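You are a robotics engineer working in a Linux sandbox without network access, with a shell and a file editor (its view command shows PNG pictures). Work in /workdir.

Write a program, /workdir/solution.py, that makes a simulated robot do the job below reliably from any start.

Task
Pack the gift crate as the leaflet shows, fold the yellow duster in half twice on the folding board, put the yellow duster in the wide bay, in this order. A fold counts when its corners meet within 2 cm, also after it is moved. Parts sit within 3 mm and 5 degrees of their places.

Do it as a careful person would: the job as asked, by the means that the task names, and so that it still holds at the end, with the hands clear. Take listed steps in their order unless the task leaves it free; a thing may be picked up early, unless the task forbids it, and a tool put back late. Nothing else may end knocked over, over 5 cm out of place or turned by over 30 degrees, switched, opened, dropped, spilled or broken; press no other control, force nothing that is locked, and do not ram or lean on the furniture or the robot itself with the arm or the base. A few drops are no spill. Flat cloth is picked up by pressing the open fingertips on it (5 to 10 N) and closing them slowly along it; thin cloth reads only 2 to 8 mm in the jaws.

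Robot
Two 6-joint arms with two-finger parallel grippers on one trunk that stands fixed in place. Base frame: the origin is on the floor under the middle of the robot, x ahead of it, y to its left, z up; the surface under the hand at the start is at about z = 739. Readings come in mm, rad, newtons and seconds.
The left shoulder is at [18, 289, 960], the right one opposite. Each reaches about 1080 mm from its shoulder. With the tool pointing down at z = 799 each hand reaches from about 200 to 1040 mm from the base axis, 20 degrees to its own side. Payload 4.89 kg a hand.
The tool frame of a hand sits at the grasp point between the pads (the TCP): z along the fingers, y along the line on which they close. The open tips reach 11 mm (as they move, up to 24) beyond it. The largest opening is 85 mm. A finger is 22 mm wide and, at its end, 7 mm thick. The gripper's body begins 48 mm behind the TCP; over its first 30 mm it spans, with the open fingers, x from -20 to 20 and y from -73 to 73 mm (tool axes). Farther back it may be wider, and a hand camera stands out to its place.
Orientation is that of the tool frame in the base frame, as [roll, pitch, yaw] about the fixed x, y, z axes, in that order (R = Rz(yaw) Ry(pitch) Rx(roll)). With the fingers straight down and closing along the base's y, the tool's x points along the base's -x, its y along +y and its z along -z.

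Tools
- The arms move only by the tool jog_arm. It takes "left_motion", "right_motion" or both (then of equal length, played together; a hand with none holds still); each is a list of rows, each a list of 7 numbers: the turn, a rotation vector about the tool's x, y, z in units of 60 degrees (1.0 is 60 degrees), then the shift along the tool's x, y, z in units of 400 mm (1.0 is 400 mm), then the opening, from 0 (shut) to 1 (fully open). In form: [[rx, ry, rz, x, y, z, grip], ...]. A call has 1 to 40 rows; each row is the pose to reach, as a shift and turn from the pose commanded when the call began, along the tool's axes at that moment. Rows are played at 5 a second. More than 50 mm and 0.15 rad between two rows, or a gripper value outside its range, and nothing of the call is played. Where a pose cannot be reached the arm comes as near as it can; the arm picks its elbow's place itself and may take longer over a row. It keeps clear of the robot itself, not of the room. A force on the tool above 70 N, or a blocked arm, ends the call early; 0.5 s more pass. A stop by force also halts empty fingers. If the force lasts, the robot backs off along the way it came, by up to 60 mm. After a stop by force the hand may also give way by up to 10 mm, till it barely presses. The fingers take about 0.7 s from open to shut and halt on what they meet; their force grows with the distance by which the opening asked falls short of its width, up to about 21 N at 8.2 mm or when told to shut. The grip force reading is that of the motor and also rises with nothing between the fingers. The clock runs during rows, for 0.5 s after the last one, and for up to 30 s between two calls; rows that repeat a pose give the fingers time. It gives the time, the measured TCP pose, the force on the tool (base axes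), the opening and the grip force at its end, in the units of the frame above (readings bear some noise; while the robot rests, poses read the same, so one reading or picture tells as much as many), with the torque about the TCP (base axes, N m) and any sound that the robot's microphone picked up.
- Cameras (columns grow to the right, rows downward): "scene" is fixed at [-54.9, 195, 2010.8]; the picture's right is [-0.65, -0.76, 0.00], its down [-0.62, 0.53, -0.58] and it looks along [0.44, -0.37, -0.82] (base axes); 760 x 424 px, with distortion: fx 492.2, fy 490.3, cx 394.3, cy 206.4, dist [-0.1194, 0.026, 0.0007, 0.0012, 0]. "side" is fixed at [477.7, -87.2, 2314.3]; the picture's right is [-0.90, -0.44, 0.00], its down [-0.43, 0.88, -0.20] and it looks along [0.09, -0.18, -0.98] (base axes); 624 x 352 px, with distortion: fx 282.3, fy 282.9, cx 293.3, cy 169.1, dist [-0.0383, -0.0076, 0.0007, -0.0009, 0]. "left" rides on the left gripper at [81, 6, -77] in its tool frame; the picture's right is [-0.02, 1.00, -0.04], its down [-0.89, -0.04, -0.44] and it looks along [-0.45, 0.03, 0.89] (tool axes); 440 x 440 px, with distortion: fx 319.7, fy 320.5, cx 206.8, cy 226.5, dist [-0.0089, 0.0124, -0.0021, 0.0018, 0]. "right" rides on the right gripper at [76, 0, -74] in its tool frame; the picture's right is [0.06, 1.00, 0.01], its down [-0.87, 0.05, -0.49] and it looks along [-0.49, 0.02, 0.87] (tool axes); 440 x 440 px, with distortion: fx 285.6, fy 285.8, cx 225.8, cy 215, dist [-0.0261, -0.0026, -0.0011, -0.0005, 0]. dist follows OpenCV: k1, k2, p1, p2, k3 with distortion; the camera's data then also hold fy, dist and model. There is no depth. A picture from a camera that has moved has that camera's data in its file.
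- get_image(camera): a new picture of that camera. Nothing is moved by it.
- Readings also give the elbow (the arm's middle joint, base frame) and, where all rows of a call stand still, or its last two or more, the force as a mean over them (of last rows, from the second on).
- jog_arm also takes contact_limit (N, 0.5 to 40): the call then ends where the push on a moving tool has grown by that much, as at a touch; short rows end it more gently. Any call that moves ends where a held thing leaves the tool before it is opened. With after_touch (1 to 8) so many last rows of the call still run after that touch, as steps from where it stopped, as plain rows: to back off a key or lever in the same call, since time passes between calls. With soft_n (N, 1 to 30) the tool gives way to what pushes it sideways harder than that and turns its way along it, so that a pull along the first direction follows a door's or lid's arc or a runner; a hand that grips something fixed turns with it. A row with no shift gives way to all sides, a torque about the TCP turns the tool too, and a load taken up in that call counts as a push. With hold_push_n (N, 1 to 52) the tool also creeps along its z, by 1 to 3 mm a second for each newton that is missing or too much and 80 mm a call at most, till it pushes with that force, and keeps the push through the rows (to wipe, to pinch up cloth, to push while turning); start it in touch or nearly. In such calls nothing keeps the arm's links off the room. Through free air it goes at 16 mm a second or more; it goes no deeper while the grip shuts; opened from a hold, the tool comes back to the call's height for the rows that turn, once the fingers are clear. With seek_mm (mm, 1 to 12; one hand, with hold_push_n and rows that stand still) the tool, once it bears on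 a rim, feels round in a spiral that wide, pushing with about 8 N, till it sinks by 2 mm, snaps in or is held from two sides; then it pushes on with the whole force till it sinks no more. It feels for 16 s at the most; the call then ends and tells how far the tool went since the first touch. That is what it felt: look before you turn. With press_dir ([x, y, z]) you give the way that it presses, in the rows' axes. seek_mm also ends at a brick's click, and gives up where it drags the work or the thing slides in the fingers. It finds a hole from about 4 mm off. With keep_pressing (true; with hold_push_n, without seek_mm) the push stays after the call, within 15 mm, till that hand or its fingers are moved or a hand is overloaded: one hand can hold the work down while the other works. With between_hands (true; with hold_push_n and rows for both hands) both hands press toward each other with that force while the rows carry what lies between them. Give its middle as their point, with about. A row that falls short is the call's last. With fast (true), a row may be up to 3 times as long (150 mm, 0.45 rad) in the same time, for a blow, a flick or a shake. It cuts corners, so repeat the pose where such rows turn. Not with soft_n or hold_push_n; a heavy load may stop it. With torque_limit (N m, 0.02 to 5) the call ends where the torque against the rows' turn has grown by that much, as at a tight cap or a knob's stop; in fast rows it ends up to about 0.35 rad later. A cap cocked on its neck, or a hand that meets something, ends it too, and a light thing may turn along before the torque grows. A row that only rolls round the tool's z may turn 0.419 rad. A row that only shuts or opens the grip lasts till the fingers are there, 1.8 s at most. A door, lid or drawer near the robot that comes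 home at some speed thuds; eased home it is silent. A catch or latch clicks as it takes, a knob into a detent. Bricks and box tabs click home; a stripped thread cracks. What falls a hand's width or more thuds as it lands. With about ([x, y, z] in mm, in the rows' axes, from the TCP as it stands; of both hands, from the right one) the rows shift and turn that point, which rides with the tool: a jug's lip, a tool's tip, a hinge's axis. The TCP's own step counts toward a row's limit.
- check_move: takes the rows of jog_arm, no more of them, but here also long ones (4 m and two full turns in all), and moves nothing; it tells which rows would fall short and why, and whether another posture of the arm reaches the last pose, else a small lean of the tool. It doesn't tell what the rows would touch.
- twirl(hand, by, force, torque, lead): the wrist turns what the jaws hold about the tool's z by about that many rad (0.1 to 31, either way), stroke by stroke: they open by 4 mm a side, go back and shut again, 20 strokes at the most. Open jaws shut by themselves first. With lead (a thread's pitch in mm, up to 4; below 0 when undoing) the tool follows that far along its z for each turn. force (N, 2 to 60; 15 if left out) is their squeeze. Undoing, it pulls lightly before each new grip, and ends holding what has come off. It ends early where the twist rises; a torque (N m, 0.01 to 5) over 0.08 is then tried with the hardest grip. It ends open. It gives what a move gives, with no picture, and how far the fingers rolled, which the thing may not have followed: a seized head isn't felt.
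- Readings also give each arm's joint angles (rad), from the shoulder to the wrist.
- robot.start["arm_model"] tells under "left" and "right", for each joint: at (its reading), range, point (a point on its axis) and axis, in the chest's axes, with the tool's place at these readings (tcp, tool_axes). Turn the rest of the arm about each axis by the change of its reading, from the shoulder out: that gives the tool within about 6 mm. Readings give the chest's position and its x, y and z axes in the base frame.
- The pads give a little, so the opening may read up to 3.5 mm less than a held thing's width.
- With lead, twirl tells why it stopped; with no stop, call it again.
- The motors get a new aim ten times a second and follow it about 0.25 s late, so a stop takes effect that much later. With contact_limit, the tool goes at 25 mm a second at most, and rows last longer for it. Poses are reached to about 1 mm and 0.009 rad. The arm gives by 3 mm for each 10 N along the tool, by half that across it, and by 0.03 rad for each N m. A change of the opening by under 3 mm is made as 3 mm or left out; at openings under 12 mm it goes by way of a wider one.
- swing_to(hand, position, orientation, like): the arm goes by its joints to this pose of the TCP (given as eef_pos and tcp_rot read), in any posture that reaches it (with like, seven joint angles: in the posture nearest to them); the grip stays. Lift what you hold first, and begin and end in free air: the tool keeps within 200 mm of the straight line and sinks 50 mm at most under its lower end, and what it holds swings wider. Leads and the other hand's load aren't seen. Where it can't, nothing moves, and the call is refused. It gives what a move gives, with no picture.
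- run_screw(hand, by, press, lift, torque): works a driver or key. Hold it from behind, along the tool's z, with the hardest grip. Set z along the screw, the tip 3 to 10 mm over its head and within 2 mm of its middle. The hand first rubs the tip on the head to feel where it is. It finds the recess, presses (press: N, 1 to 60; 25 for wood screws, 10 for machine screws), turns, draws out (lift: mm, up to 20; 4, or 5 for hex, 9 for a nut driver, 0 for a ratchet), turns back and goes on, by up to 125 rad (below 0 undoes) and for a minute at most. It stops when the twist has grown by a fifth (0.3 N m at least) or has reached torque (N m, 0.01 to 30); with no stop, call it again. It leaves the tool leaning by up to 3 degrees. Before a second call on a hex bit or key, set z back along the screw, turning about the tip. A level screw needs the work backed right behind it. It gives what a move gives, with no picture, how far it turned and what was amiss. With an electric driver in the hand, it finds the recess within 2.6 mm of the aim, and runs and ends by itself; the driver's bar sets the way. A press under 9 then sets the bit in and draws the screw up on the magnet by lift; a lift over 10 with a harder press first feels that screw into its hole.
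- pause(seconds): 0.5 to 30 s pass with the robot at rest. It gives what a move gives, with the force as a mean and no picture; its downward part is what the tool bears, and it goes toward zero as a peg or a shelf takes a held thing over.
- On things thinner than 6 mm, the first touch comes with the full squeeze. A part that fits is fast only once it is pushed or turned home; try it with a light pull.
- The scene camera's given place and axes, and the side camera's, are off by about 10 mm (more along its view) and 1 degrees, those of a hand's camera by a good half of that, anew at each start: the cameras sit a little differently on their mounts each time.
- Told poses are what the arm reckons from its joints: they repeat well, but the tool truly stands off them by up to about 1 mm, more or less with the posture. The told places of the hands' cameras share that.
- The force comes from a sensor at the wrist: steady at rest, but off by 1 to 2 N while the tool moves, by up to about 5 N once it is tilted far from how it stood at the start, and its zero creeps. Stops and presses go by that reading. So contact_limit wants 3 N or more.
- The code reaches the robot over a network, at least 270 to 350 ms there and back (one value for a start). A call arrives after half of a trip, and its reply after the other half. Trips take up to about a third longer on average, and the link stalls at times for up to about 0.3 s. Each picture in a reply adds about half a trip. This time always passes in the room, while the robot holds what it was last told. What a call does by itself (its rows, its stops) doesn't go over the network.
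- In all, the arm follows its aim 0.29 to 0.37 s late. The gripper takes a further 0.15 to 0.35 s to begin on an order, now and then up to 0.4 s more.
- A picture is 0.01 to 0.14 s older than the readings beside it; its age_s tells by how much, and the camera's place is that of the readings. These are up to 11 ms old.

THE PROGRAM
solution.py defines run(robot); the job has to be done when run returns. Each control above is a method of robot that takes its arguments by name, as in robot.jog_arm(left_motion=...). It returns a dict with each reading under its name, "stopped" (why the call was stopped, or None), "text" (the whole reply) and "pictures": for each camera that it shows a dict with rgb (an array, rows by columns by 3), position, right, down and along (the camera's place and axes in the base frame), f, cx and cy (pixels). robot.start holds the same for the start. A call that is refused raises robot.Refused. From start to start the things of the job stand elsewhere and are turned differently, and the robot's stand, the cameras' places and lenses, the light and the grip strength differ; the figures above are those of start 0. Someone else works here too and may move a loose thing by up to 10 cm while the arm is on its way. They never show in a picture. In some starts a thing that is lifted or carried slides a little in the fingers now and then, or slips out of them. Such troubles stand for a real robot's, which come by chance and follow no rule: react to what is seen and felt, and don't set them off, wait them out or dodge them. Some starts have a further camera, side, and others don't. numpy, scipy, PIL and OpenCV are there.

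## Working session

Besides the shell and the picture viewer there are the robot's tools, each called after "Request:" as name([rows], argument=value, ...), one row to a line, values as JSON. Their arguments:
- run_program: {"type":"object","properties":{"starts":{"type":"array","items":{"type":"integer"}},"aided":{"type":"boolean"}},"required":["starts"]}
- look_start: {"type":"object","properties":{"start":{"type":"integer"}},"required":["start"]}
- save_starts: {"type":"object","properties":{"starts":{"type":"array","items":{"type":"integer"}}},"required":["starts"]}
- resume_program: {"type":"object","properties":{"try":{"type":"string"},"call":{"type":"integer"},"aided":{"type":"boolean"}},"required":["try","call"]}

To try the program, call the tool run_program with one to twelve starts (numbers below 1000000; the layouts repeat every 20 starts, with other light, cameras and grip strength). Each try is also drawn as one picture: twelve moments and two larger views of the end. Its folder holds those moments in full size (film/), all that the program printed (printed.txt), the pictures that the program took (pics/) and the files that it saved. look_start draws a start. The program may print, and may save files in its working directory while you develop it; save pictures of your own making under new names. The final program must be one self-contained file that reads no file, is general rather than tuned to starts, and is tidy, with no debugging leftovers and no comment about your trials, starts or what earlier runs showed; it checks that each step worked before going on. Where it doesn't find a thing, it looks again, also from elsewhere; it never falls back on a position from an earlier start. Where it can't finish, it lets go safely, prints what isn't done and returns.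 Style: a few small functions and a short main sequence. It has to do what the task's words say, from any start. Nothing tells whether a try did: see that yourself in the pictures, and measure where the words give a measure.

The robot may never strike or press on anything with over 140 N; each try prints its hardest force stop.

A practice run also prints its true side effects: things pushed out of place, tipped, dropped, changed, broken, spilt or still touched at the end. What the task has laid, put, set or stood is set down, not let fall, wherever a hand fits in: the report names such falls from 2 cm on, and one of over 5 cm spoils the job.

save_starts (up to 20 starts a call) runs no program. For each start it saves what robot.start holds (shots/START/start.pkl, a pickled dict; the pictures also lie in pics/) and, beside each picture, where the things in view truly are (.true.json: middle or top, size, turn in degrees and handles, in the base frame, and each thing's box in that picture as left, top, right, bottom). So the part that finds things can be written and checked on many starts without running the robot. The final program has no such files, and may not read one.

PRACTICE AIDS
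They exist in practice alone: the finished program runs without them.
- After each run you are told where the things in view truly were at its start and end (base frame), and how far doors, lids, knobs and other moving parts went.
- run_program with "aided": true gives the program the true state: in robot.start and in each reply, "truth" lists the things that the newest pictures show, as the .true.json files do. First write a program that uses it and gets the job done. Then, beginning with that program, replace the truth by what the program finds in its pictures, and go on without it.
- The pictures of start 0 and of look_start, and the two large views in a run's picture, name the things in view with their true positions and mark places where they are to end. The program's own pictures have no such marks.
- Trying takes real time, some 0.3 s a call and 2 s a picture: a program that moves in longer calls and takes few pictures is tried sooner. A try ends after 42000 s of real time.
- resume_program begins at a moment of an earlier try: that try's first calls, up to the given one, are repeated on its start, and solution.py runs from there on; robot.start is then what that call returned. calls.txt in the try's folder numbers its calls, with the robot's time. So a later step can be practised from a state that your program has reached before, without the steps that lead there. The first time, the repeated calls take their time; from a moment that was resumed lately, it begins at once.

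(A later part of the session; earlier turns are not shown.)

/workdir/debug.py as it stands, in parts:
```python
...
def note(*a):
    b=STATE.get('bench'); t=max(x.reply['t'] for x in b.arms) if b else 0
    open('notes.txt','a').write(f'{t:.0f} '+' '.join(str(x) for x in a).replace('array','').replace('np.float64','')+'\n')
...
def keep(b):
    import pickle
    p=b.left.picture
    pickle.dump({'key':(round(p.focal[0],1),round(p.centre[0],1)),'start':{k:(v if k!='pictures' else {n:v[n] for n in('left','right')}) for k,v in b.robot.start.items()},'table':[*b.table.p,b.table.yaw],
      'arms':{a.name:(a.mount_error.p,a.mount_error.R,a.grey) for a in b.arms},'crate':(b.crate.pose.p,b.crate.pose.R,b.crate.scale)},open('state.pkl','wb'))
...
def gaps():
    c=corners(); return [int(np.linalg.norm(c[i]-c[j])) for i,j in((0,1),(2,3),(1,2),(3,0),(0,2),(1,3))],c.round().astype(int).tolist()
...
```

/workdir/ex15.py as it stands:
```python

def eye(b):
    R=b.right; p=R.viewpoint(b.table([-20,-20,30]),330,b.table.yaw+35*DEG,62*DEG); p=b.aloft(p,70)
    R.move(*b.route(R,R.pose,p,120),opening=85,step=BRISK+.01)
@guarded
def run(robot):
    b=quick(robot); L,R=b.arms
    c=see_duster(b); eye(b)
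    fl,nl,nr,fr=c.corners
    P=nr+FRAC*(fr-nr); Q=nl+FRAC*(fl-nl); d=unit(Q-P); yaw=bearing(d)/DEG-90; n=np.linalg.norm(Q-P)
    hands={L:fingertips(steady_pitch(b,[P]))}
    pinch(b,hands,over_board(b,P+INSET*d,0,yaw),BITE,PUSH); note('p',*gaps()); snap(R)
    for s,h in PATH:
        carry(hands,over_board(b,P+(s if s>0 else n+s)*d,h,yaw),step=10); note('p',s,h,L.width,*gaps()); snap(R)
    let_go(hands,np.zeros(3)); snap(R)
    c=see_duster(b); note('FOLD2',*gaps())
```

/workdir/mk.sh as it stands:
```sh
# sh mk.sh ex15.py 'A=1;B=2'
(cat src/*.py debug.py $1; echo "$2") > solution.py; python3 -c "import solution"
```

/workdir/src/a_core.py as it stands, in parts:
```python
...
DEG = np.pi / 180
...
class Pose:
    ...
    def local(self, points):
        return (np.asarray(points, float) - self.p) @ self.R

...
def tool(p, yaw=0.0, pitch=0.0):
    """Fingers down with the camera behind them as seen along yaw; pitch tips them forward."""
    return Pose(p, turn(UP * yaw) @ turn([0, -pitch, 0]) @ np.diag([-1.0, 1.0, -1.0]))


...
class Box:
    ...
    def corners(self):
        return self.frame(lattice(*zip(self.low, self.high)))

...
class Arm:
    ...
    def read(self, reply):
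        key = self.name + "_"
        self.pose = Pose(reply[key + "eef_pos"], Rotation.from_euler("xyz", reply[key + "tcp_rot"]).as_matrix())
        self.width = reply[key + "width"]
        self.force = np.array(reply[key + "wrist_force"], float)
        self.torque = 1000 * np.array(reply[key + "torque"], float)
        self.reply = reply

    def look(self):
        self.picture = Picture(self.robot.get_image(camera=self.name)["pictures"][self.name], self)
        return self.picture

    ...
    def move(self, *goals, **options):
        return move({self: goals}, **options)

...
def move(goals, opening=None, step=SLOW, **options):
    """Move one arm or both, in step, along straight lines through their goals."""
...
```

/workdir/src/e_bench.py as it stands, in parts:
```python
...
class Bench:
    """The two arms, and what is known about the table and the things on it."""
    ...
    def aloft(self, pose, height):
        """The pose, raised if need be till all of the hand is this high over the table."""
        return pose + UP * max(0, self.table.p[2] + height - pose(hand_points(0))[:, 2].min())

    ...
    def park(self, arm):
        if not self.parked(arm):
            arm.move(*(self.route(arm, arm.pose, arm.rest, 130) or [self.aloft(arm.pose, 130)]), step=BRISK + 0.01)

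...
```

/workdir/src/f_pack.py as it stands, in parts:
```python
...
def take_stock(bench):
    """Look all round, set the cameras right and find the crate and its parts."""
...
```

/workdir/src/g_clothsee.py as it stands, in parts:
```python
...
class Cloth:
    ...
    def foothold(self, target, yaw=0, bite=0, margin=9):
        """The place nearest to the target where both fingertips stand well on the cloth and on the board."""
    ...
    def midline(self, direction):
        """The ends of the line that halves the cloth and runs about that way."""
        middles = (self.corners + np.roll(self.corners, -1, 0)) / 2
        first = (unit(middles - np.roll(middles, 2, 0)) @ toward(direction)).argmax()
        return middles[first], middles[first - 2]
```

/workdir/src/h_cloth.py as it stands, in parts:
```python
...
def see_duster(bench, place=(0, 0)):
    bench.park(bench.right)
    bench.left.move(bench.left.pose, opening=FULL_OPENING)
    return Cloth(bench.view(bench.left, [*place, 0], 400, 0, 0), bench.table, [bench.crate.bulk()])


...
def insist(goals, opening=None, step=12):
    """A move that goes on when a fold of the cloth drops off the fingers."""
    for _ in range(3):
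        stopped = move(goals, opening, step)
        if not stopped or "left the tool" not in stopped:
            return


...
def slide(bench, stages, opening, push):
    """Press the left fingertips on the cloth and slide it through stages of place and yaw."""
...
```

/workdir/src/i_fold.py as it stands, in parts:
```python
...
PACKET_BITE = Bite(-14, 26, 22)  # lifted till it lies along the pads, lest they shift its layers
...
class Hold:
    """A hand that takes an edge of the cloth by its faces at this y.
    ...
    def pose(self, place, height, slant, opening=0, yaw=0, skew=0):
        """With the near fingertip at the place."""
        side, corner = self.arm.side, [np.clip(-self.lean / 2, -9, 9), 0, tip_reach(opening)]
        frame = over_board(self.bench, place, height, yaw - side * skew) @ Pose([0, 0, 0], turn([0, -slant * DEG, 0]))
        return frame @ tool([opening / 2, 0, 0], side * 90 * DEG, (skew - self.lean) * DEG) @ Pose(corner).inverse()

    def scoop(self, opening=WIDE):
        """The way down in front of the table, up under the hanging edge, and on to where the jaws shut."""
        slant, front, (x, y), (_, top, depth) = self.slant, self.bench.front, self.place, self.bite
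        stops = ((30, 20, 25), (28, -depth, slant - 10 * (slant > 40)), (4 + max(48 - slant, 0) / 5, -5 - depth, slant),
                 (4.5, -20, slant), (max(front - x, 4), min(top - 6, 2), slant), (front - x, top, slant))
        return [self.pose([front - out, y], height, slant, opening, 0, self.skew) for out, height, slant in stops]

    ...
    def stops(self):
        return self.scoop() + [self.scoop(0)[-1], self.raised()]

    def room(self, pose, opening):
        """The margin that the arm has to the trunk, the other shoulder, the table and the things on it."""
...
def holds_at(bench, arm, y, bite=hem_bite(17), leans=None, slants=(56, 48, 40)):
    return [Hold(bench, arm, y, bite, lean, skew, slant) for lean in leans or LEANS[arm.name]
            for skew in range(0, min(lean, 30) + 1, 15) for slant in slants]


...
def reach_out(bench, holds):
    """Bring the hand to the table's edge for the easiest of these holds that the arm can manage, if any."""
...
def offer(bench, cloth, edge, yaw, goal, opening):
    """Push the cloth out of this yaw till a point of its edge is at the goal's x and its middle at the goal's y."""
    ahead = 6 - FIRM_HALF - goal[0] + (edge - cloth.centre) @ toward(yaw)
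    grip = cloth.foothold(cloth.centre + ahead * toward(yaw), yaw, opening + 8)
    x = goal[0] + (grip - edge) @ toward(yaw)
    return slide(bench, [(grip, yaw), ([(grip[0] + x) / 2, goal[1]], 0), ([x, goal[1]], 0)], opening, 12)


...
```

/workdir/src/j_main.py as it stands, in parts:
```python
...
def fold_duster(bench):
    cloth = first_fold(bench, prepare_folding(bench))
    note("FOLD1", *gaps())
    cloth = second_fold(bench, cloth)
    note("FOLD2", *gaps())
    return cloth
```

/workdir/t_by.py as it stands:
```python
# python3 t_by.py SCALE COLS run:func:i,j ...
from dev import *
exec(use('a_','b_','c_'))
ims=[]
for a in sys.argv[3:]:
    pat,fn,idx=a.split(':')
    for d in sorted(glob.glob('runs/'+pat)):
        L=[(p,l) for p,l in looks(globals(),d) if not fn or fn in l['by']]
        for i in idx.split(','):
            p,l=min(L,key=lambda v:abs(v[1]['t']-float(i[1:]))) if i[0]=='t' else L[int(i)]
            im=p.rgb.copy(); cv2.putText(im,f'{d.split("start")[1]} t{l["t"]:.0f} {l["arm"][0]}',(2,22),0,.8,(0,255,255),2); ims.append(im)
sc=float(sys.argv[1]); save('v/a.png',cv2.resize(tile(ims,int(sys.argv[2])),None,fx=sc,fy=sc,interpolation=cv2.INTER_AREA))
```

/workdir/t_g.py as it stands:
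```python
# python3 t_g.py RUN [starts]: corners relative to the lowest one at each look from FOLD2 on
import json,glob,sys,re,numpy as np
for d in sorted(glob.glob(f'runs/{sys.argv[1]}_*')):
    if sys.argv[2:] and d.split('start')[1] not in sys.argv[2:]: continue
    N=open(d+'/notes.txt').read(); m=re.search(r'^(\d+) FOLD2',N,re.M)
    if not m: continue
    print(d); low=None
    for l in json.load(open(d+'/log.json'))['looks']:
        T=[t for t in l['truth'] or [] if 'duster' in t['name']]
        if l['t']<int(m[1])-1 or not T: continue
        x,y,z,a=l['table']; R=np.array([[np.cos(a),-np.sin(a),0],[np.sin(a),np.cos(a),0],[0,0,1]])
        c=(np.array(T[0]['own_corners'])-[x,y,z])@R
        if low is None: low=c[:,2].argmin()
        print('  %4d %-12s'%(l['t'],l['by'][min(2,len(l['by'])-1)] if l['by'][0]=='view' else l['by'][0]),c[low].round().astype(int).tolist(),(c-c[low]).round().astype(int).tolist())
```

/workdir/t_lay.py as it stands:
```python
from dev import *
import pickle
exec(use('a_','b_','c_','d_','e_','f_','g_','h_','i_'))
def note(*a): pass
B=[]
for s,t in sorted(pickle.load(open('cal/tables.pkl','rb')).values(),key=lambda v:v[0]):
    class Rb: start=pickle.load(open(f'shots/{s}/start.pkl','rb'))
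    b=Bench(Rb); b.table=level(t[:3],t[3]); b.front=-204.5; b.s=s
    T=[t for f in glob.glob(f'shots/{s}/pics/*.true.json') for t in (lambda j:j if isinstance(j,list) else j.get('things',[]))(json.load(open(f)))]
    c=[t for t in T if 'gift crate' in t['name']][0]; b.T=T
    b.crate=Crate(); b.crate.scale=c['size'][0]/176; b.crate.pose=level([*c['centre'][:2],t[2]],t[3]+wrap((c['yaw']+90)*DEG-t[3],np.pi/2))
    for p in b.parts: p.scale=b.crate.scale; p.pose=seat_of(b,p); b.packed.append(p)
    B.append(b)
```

View /workdir/v/a.png

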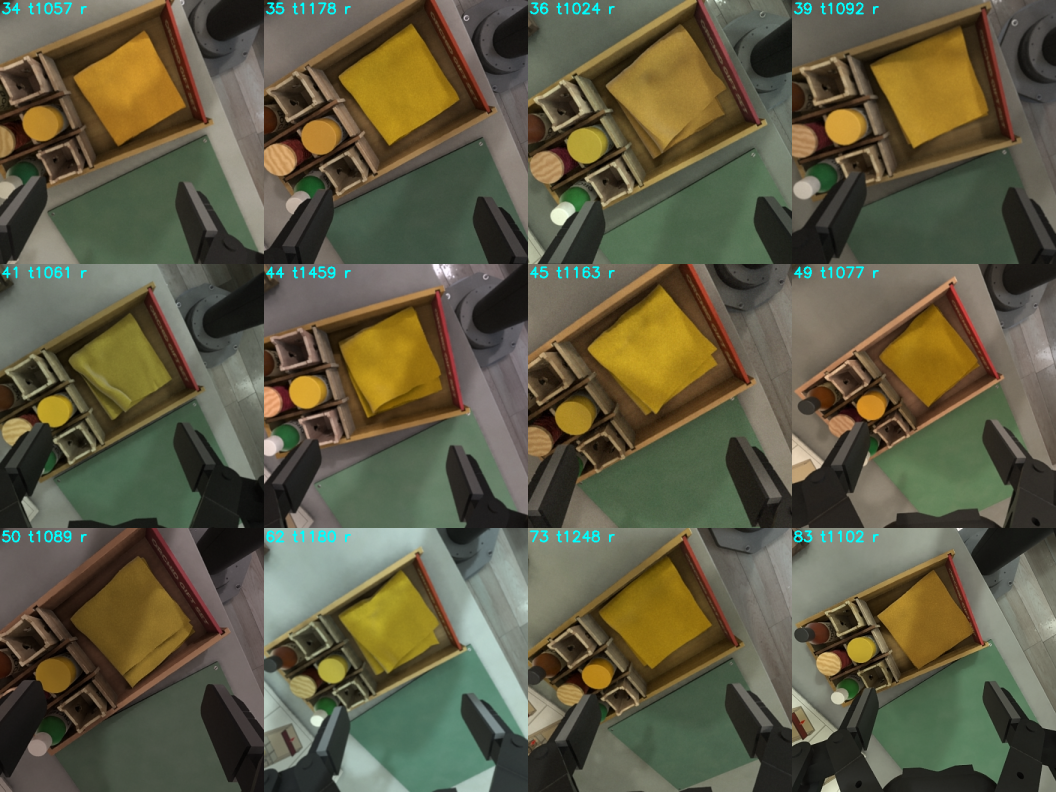

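```bash
cd /workdir; python3 t_by.py 0.6 4 '072_start*:take_edge:-1'; python3 t_g.py 072 | grep -v watch; for s in 34 35 36 39 41 44 45 49 50 62 73 83; do echo $s $(grep took runs/072_start$s/notes.txt | tail -1 | cut -d' ' -f3) $(grep ' c ' runs/072_start$s/notes.txt | head -1 | cut -d' ' -f3-); done
```

```text
runs/072_start34
   982 see_duster   [49, 139, 6] [[0, 0, 0], [-8, 4, 1], [5, 3, 2], [-4, 6, 3]]
  1003 see_duster   [-99, -12, 6] [[0, 0, 0], [-8, 3, 1], [4, 4, 2], [-5, 6, 3]]
  1022 take_edge    [-99, -12, 6] [[0, 0, 0], [-7, 3, 1], [4, 4, 2], [-4, 5, 3]]
  1057 run          [-139, -229, 8] [[0, 0, 0], [-2, 0, 1], [-6, 7, 2], [-5, 3, 3]]
runs/072_start35
  1102 see_duster   [34, 72, 6] [[0, 0, 0], [-3, 5, 1], [8, 3, 1], [3, 5, 2]]
  1122 see_duster   [-105, -15, 6] [[0, 0, 0], [-3, 5, 1], [8, 4, 1], [0, 6, 2]]
  1142 take_edge    [-105, -14, 6] [[0, 0, 0], [-3, 4, 1], [8, 3, 1], [2, 5, 2]]
  1177 run          [-146, -236, 7] [[0, 0, 0], [-1, -1, 1], [-4, 4, 2], [-2, 1, 3]]
runs/072_start36
   953 see_duster   [37, 79, 5] [[0, 0, 0], [-6, -10, 3], [1, -8, 7], [-10, 2, 5]]
   972 see_duster   [-106, -14, 5] [[0, 0, 0], [-6, -9, 3], [0, -7, 7], [-10, 3, 5]]
   991 take_edge    [-85, -13, 5] [[0, 0, 0], [-6, -11, 4], [0, -8, 7], [-29, 10, 2]]
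  1024 run          [-146, -233, 6] [[0, 0, 0], [8, -4, 3], [3, -1, 8], [-20, -31, 0]]
runs/072_start39
  1018 see_duster   [43, 66, 6] [[0, 0, 0], [-4, -10, 1], [14, -5, 0], [6, -4, 1]]
  1037 see_duster   [-107, -10, 6] [[0, 0, 0], [-5, -10, 1], [13, -5, 0], [4, -3, 2]]
  1056 take_edge    [-106, -10, 6] [[0, 0, 0], [-4, -10, 1], [13, -5, 0], [5, -3, 2]]
  1091 run          [-149, -227, 7] [[0, 0, 0], [10, -2, 1], [-1, 7, 2], [-2, 1, 2]]
runs/072_start41
   984 see_duster   [45, 74, 6] [[0, 0, 0], [-1, -15, 1], [6, -8, 2], [5, -1, 2]]
  1006 see_duster   [-110, -5, 6] [[0, 0, 0], [0, -15, 1], [7, -9, 2], [4, -2, 2]]
  1025 take_edge    [-110, -4, 6] [[0, 0, 0], [1, -15, 1], [7, -8, 2], [4, -1, 2]]
  1060 run          [-132, -221, 7] [[0, 0, 0], [14, 0, 1], [8, 4, 2], [-2, 2, 3]]
runs/072_start44
  1383 see_duster   [39, 80, 6] [[0, 0, 0], [-18, 1, 8], [1, -10, 0], [-4, -7, 0]]
  1404 see_duster   [-104, -9, 6] [[0, 0, 0], [-20, 3, 8], [2, -11, 0], [-3, -7, 0]]
  1424 take_edge    [-95, -7, 6] [[0, 0, 0], [-21, 2, 6], [2, -11, 0], [-4, -7, 0]]
  1459 run          [-131, -212, 8] [[0, 0, 0], [-8, -24, 6], [7, 1, -1], [5, -2, -1]]
runs/072_start45
  1082 see_duster   [45, 144, 5] [[0, 0, 0], [3, -14, 0], [10, -7, 4], [0, 0, 5]]
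  1104 see_duster   [-106, -8, 5] [[0, 0, 0], [4, -14, 0], [9, -6, 4], [-1, 1, 4]]
  1126 take_edge    [-105, -6, 5] [[0, 0, 0], [4, -13, 0], [10, -5, 2], [-4, 5, 4]]
  1163 run          [-152, -220, 6] [[0, 0, 0], [10, 5, 0], [-3, 5, 2], [-12, -17, 5]]
runs/072_start49
   998 see_duster   [46, 144, 5] [[0, 0, 0], [-7, 2, 1], [7, 1, 2], [-6, 5, 3]]
  1021 see_duster   [-105, -10, 5] [[0, 0, 0], [-7, 2, 1], [7, 1, 2], [-7, 5, 3]]
  1042 take_edge    [-105, -9, 5] [[0, 0, 0], [-6, 1, 1], [6, 1, 2], [-6, 4, 3]]
  1076 run          [-136, -221, 6] [[0, 0, 0], [1, 2, 1], [-1, 10, 2], [0, -2, 3]]
runs/072_start50
  1013 see_duster   [37, 127, 5] [[0, 0, 0], [-11, 3, 0], [-5, 10, 2], [-8, 6, 3]]
  1034 see_duster   [-102, -15, 5] [[0, 0, 0], [-12, 3, 1], [-7, 11, 3], [-11, 7, 5]]
  1054 take_edge    [-94, -17, 5] [[0, 0, 0], [-10, 4, 0], [-5, 11, 1], [-9, 8, 2]]
  1089 run          [-148, -222, 6] [[0, 0, 0], [3, -10, 10], [2, -19, 11], [6, -23, 12]]
runs/072_start62
  1097 see_duster   [49, 142, 7] [[0, 0, 0], [-3, -9, 2], [2, -5, 7], [-3, -5, 7]]
  1118 see_duster   [-99, -5, 7] [[0, 0, 0], [-2, -9, 2], [2, -5, 7], [-4, -5, 7]]
  1141 take_edge    [-99, -4, 7] [[0, 0, 0], [-2, -9, 1], [2, -4, 6], [-14, 4, 2]]
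  1179 run          [-108, -202, 7] [[0, 0, 0], [9, -2, 1], [-2, 3, 6], [-22, -27, 0]]
runs/072_start73
  1169 see_duster   [35, 90, 6] [[4, 1, 1], [7, -1, 1], [7, 8, 5], [0, 0, 0]]
  1191 see_duster   [-108, -14, 6] [[5, 2, 1], [6, 1, 1], [5, 9, 5], [0, 0, 0]]
  1211 take_edge    [-106, -13, 6] [[5, 2, 1], [7, 0, 1], [7, 9, 5], [0, 0, 0]]
  1247 run          [-142, -244, 7] [[-2, 5, 1], [-3, 3, 1], [-13, 0, 5], [0, 0, 0]]
runs/072_start83
  1024 see_duster   [36, -6, 5] [[16, 10, 2], [0, 0, 0], [0, 10, 2], [20, 8, 1]]
  1046 see_duster   [-115, -20, 5] [[15, 10, 1], [0, 0, 0], [0, 10, 1], [19, 9, 0]]
  1065 take_edge    [-114, -19, 5] [[15, 9, 1], [0, 0, 0], [0, 9, 1], [20, 8, 1]]
  1102 run          [-128, -203, 6] [[-4, 3, 22], [0, 0, 0], [-4, 3, 14], [-3, 6, 20]]
34 2.4 2.4 [7, 10, 12, 7, 6, 3] [[-112, -6, 6], [-118, -3, 7], [-106, -3, 8], [-116, -1, 8]]
35 3.2 3.2 [4, 5, 10, 5, 8, 5] [[-121, -10, 6], [-123, -6, 7], [-113, -7, 7], [-118, -5, 8]]
36 2.2 2.2 [11, 36, 7, 31, 11, 31] [[-111, -10, 5], [-116, -20, 8], [-110, -18, 13], [-141, -1, 5]]
39 2.9 2.9 [11, 8, 17, 4, 11, 10] [[-128, -11, 6], [-132, -22, 7], [-116, -15, 6], [-124, -14, 7]]
41 2.9 2.9 [15, 8, 8, 4, 11, 13] [[-128, -6, 6], [-128, -21, 7], [-122, -15, 8], [-124, -7, 8]]
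44 2.3 2.3 [26, 7, 32, 8, 11, 25] [[-111, -10, 6], [-137, -6, 13], [-108, -20, 6], [-115, -17, 6]]
45 2.8 2.8 [13, 31, 10, 22, 10, 33] [[-118, -5, 5], [-114, -18, 5], [-108, -9, 7], [-134, 6, 16]]
49 2.4 2.4 [7, 13, 13, 7, 6, 2] [[-119, -2, 5], [-126, 0, 6], [-113, -1, 7], [-126, 1, 8]]
50 2.2 3.0 [12, 7, 7, 19, 16, 7] [[-105, -12, 5], [-117, -7, 5], [-117, 0, 7], [-123, -4, 9]]
62 2.9 2.3 [9, 35, 8, 32, 7, 33] [[-112, -6, 7], [-114, -15, 8], [-110, -10, 13], [-143, 3, 7]]
73 3.1 3.1 [3, 11, 9, 4, 8, 6] [[-122, -9, 6], [-120, -10, 6], [-120, -1, 6], [-126, -11, 6]]
83 3.2 3.2 [17, 18, 9, 5, 13, 20] [[-114, 1, 6], [-127, -10, 5], [-127, -1, 6], [-109, -1, 5]]
```

View /workdir/v/a.png

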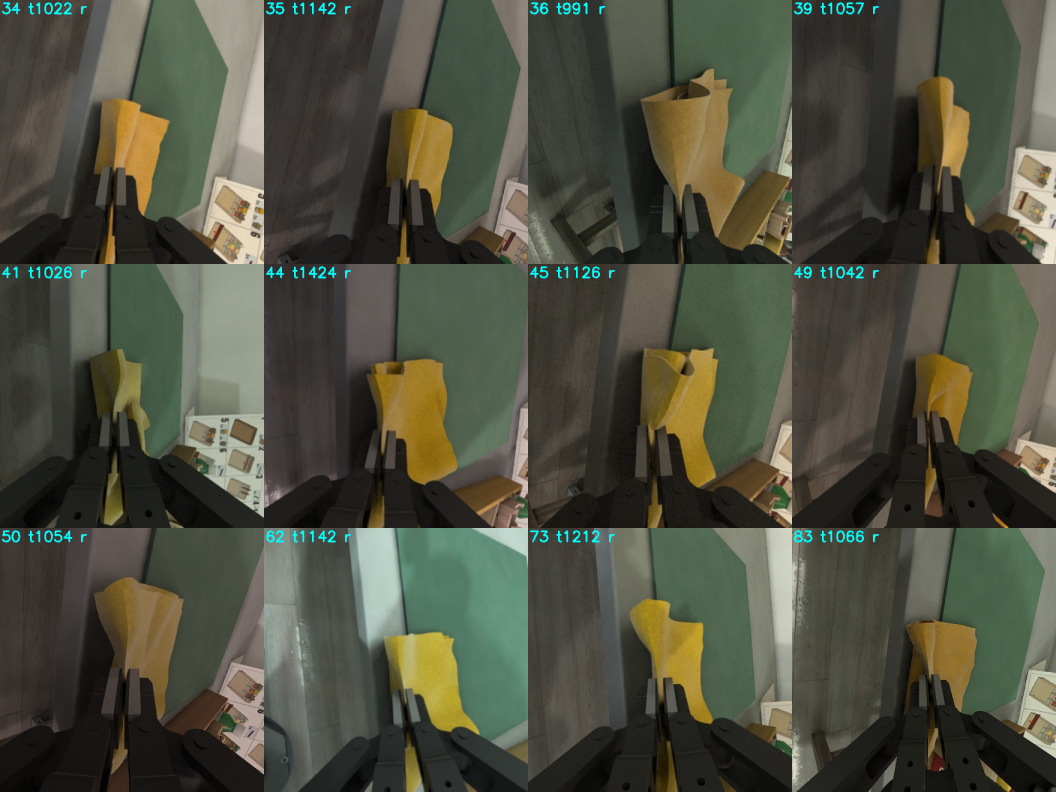

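```bash
cd /workdir && cat > t_sl.py <<'E'
exec(open('t_lay.py').read())
for i,b in enumerate(B):
    b.left.rest = tool(b.table([-790, b.table.local(b.left.base)[1] + 400, 300]), 120 * DEG)
    H=sorted(holds_at(b,b.right,-70,PACKET_BITE,(0,15,25),(56,48,40)),key=Hold.strain); h=H[0]
    def top(h,out,ht,m=15):
        return max([s for s in range(30,86,2) if h.room(h.pose([b.front-out,-70],ht,s,72,0,h.skew),72)>m] or [0])
    o=f'{i} {(h.lean,h.skew,h.slant)} '
    for out,ht in ((4,4),(-2,16),(-14,26),(-25,45)):
        best=max((top(Hold(b,b.right,-70,PACKET_BITE,l,k,40),out,ht),l,k) for l in (-15,0,15,25,35,45,60) for k in (0,15) )
        o+=f' | {top(h,out,ht)} {best}'
    print(o)
E
python3 t_sl.py
```

```text
0 (25, 0, 56)  | 80 (84, 35, 15) | 84 (84, 35, 15) | 84 (84, 25, 15) | 84 (84, 25, 15)
1 (25, 0, 56)  | 78 (84, 35, 15) | 84 (84, 35, 15) | 84 (84, 35, 15) | 84 (84, 25, 15)
2 (15, 0, 40)  | 42 (46, 60, 15) | 44 (50, 60, 15) | 48 (52, 60, 15) | 50 (58, 60, 15)
3 (25, 15, 40)  | 50 (54, 15, 15) | 54 (56, 15, 15) | 56 (58, 15, 15) | 60 (62, 15, 15)
4 (15, 0, 40)  | 48 (58, 0, 15) | 52 (60, 0, 15) | 54 (62, -15, 15) | 58 (68, -15, 15)
5 (25, 15, 40)  | 48 (64, 45, 15) | 50 (66, 45, 15) | 54 (60, 35, 0) | 58 (68, 35, 0)
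6 (25, 15, 48)  | 52 (62, -15, 15) | 56 (66, -15, 15) | 58 (74, -15, 15) | 64 (78, -15, 0)
7 (25, 0, 56)  | 84 (84, 35, 15) | 84 (84, 35, 15) | 84 (84, 25, 15) | 80 (84, 15, 15)
8 (25, 15, 40)  | 48 (56, 45, 15) | 52 (60, 45, 15) | 54 (68, 45, 15) | 58 (70, 45, 15)
9 (25, 0, 40)  | 48 (84, 45, 15) | 52 (84, 45, 15) | 56 (80, 35, 0) | 62 (84, 35, 15)
10 (15, 15, 48)  | 54 (62, 0, 15) | 56 (66, 0, 15) | 58 (66, 0, 15) | 62 (70, 0, 15)
11 (0, 0, 48)  | 60 (60, 0, 15) | 62 (72, -15, 0) | 64 (76, -15, 0) | 66 (80, -15, 15)
12 (25, 15, 40)  | 50 (54, 35, 15) | 52 (58, 35, 0) | 56 (66, 35, 0) | 60 (74, 35, 15)
13 (25, 0, 48)  | 56 (84, 45, 15) | 60 (84, 35, 15) | 68 (84, 35, 15) | 80 (82, 35, 15)
14 (25, 15, 48)  | 52 (62, 45, 15) | 56 (64, 45, 15) | 58 (72, 35, 15) | 64 (76, 35, 15)
15 (25, 15, 48)  | 52 (68, -15, 15) | 56 (72, -15, 0) | 58 (72, -15, 0) | 64 (74, 35, 15)
16 (0, 0, 48)  | 56 (58, 0, 15) | 60 (60, 0, 15) | 60 (60, 0, 15) | 64 (64, 0, 15)
17 (25, 0, 56)  | 62 (84, 45, 15) | 66 (84, 35, 15) | 84 (84, 35, 15) | 84 (84, 25, 15)
18 (25, 15, 40)  | 50 (74, 45, 0) | 52 (82, 45, 15) | 56 (70, 45, 15) | 60 (72, 45, 15)
19 (25, 0, 56)  | 84 (84, 45, 15) | 84 (84, 35, 15) | 84 (84, 35, 15) | 84 (84, 25, 15)
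```

```bash
cd /workdir && cat > ex30.py <<'E'

def flattest(h,out,ht,most=70):
    return max([s for s in range(h.slant,most+1,2) if h.room(h.pose([h.bench.front-out,h.place[1]],ht,s,72,0,h.skew),72)>max(14,min(h.room(p,72) for p in h.stops())-6)] or [h.slant])
def variant(h,v):
    s=h.slant
    if v=='deep': return [(72,4.5,-20,s),(72,4,2,s),(72,-14,26,s)],[(w,-14,26,s) for w in (54,36,18,0)]
    if v=='deepflat':
        f=flattest(h,-14,26); return [(72,4.5,-20,s),(72,4,2,flattest(h,4,2)),(72,-14,26,f)],[(w,-14,26,f) for w in (54,36,18,0)]
    if v=='shallow':
        f=flattest(h,0,16); return [(72,4.5,-20,s),(72,4,2,flattest(h,4,2)),(72,0,16,f)],[(w,0,16,f) for w in (54,36,18,0)]
    if v in('fulc','fulcflat','fulchigh'):
        ex,ez=(-2,4) if v!='fulchigh' else (-10,18)
        f=s if v=='fulc' else flattest(h,ex+14,ez-14); c,n=np.cos(f*DEG),np.sin(f*DEG)
        return [(72,6,-20,s),(72,ex+22*c,ez-22*n,f)],[(w,ex+min(w,22)*c,ez-min(w,22)*n,f) for w in (54,36,22,13,0)]
VS=['deep','fulcflat','shallow','fulchigh','deepflat','fulc']
@guarded
def run(robot):
    b=Bench(robot); take_stock(b); keep(b); cloth=fold_duster(b); R=b.right
    k0=int(b.left.picture.focal[0]*1000)%6
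    for k in range(9):
        v=VS[(k0+k)%6]; over=20 if v=='shallow' else 26 if 'deep' in v else 23
        cloth=offer(b,cloth,cloth.midline(180)[0],cloth.yaw,[b.front-over,-72],36); c0=corners()
        b.park(b.left)
        good,steep=(holds_at(b,R,cloth.middle[1]+2,PACKET_BITE,(0,15,25),sl) for sl in ((56,48,40),(36,)))
        h=reach_out(b,good) or reach_out(b,steep)
        way,cl=variant(h,v); P=lambda w,o,z,s:h.pose([b.front-o,h.place[1]],z,s,w,0,h.skew)
        R.move(*h.scoop()[1:3],*[P(*q) for q in way],step=12); c1=corners(); STATE['tag']=v; R.look()
        for q in cl: insist({R:[P(*q)]},q[0],step=5)
        c2=corners(); R.look(); w=R.width; h.place[0]=b.front-cl[-1][1]
        insist({R:[h.pose(h.place,64,32)]},step=10); c3=corners()
        note('TRIAL',repr((v,h.lean,h.skew,h.slant,cl[-1][3],w,[c.round(1).tolist() for c in (c0,c1,c2,c3)])))
        insist({R:[h.pose(h.place+[20,0],16,32)]},step=10); insist({R:[R.pose]},18)
        insist({R:[h.pose(h.place+[-22,0],50,32,18)]},step=8); insist({R:[b.aloft(R.pose,80)]}); b.park(R)
        cloth=see_duster(b,[-80,-40])
        e=cloth.midline(0)[0]; cloth=slide(b,[(cloth.foothold(e-[22,0],0,70),0),([20,-50],0)],62,12)
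        if max(gaps()[0])>55: break
E
sh mk.sh ex30.py ''
```

```text
(no output)
```

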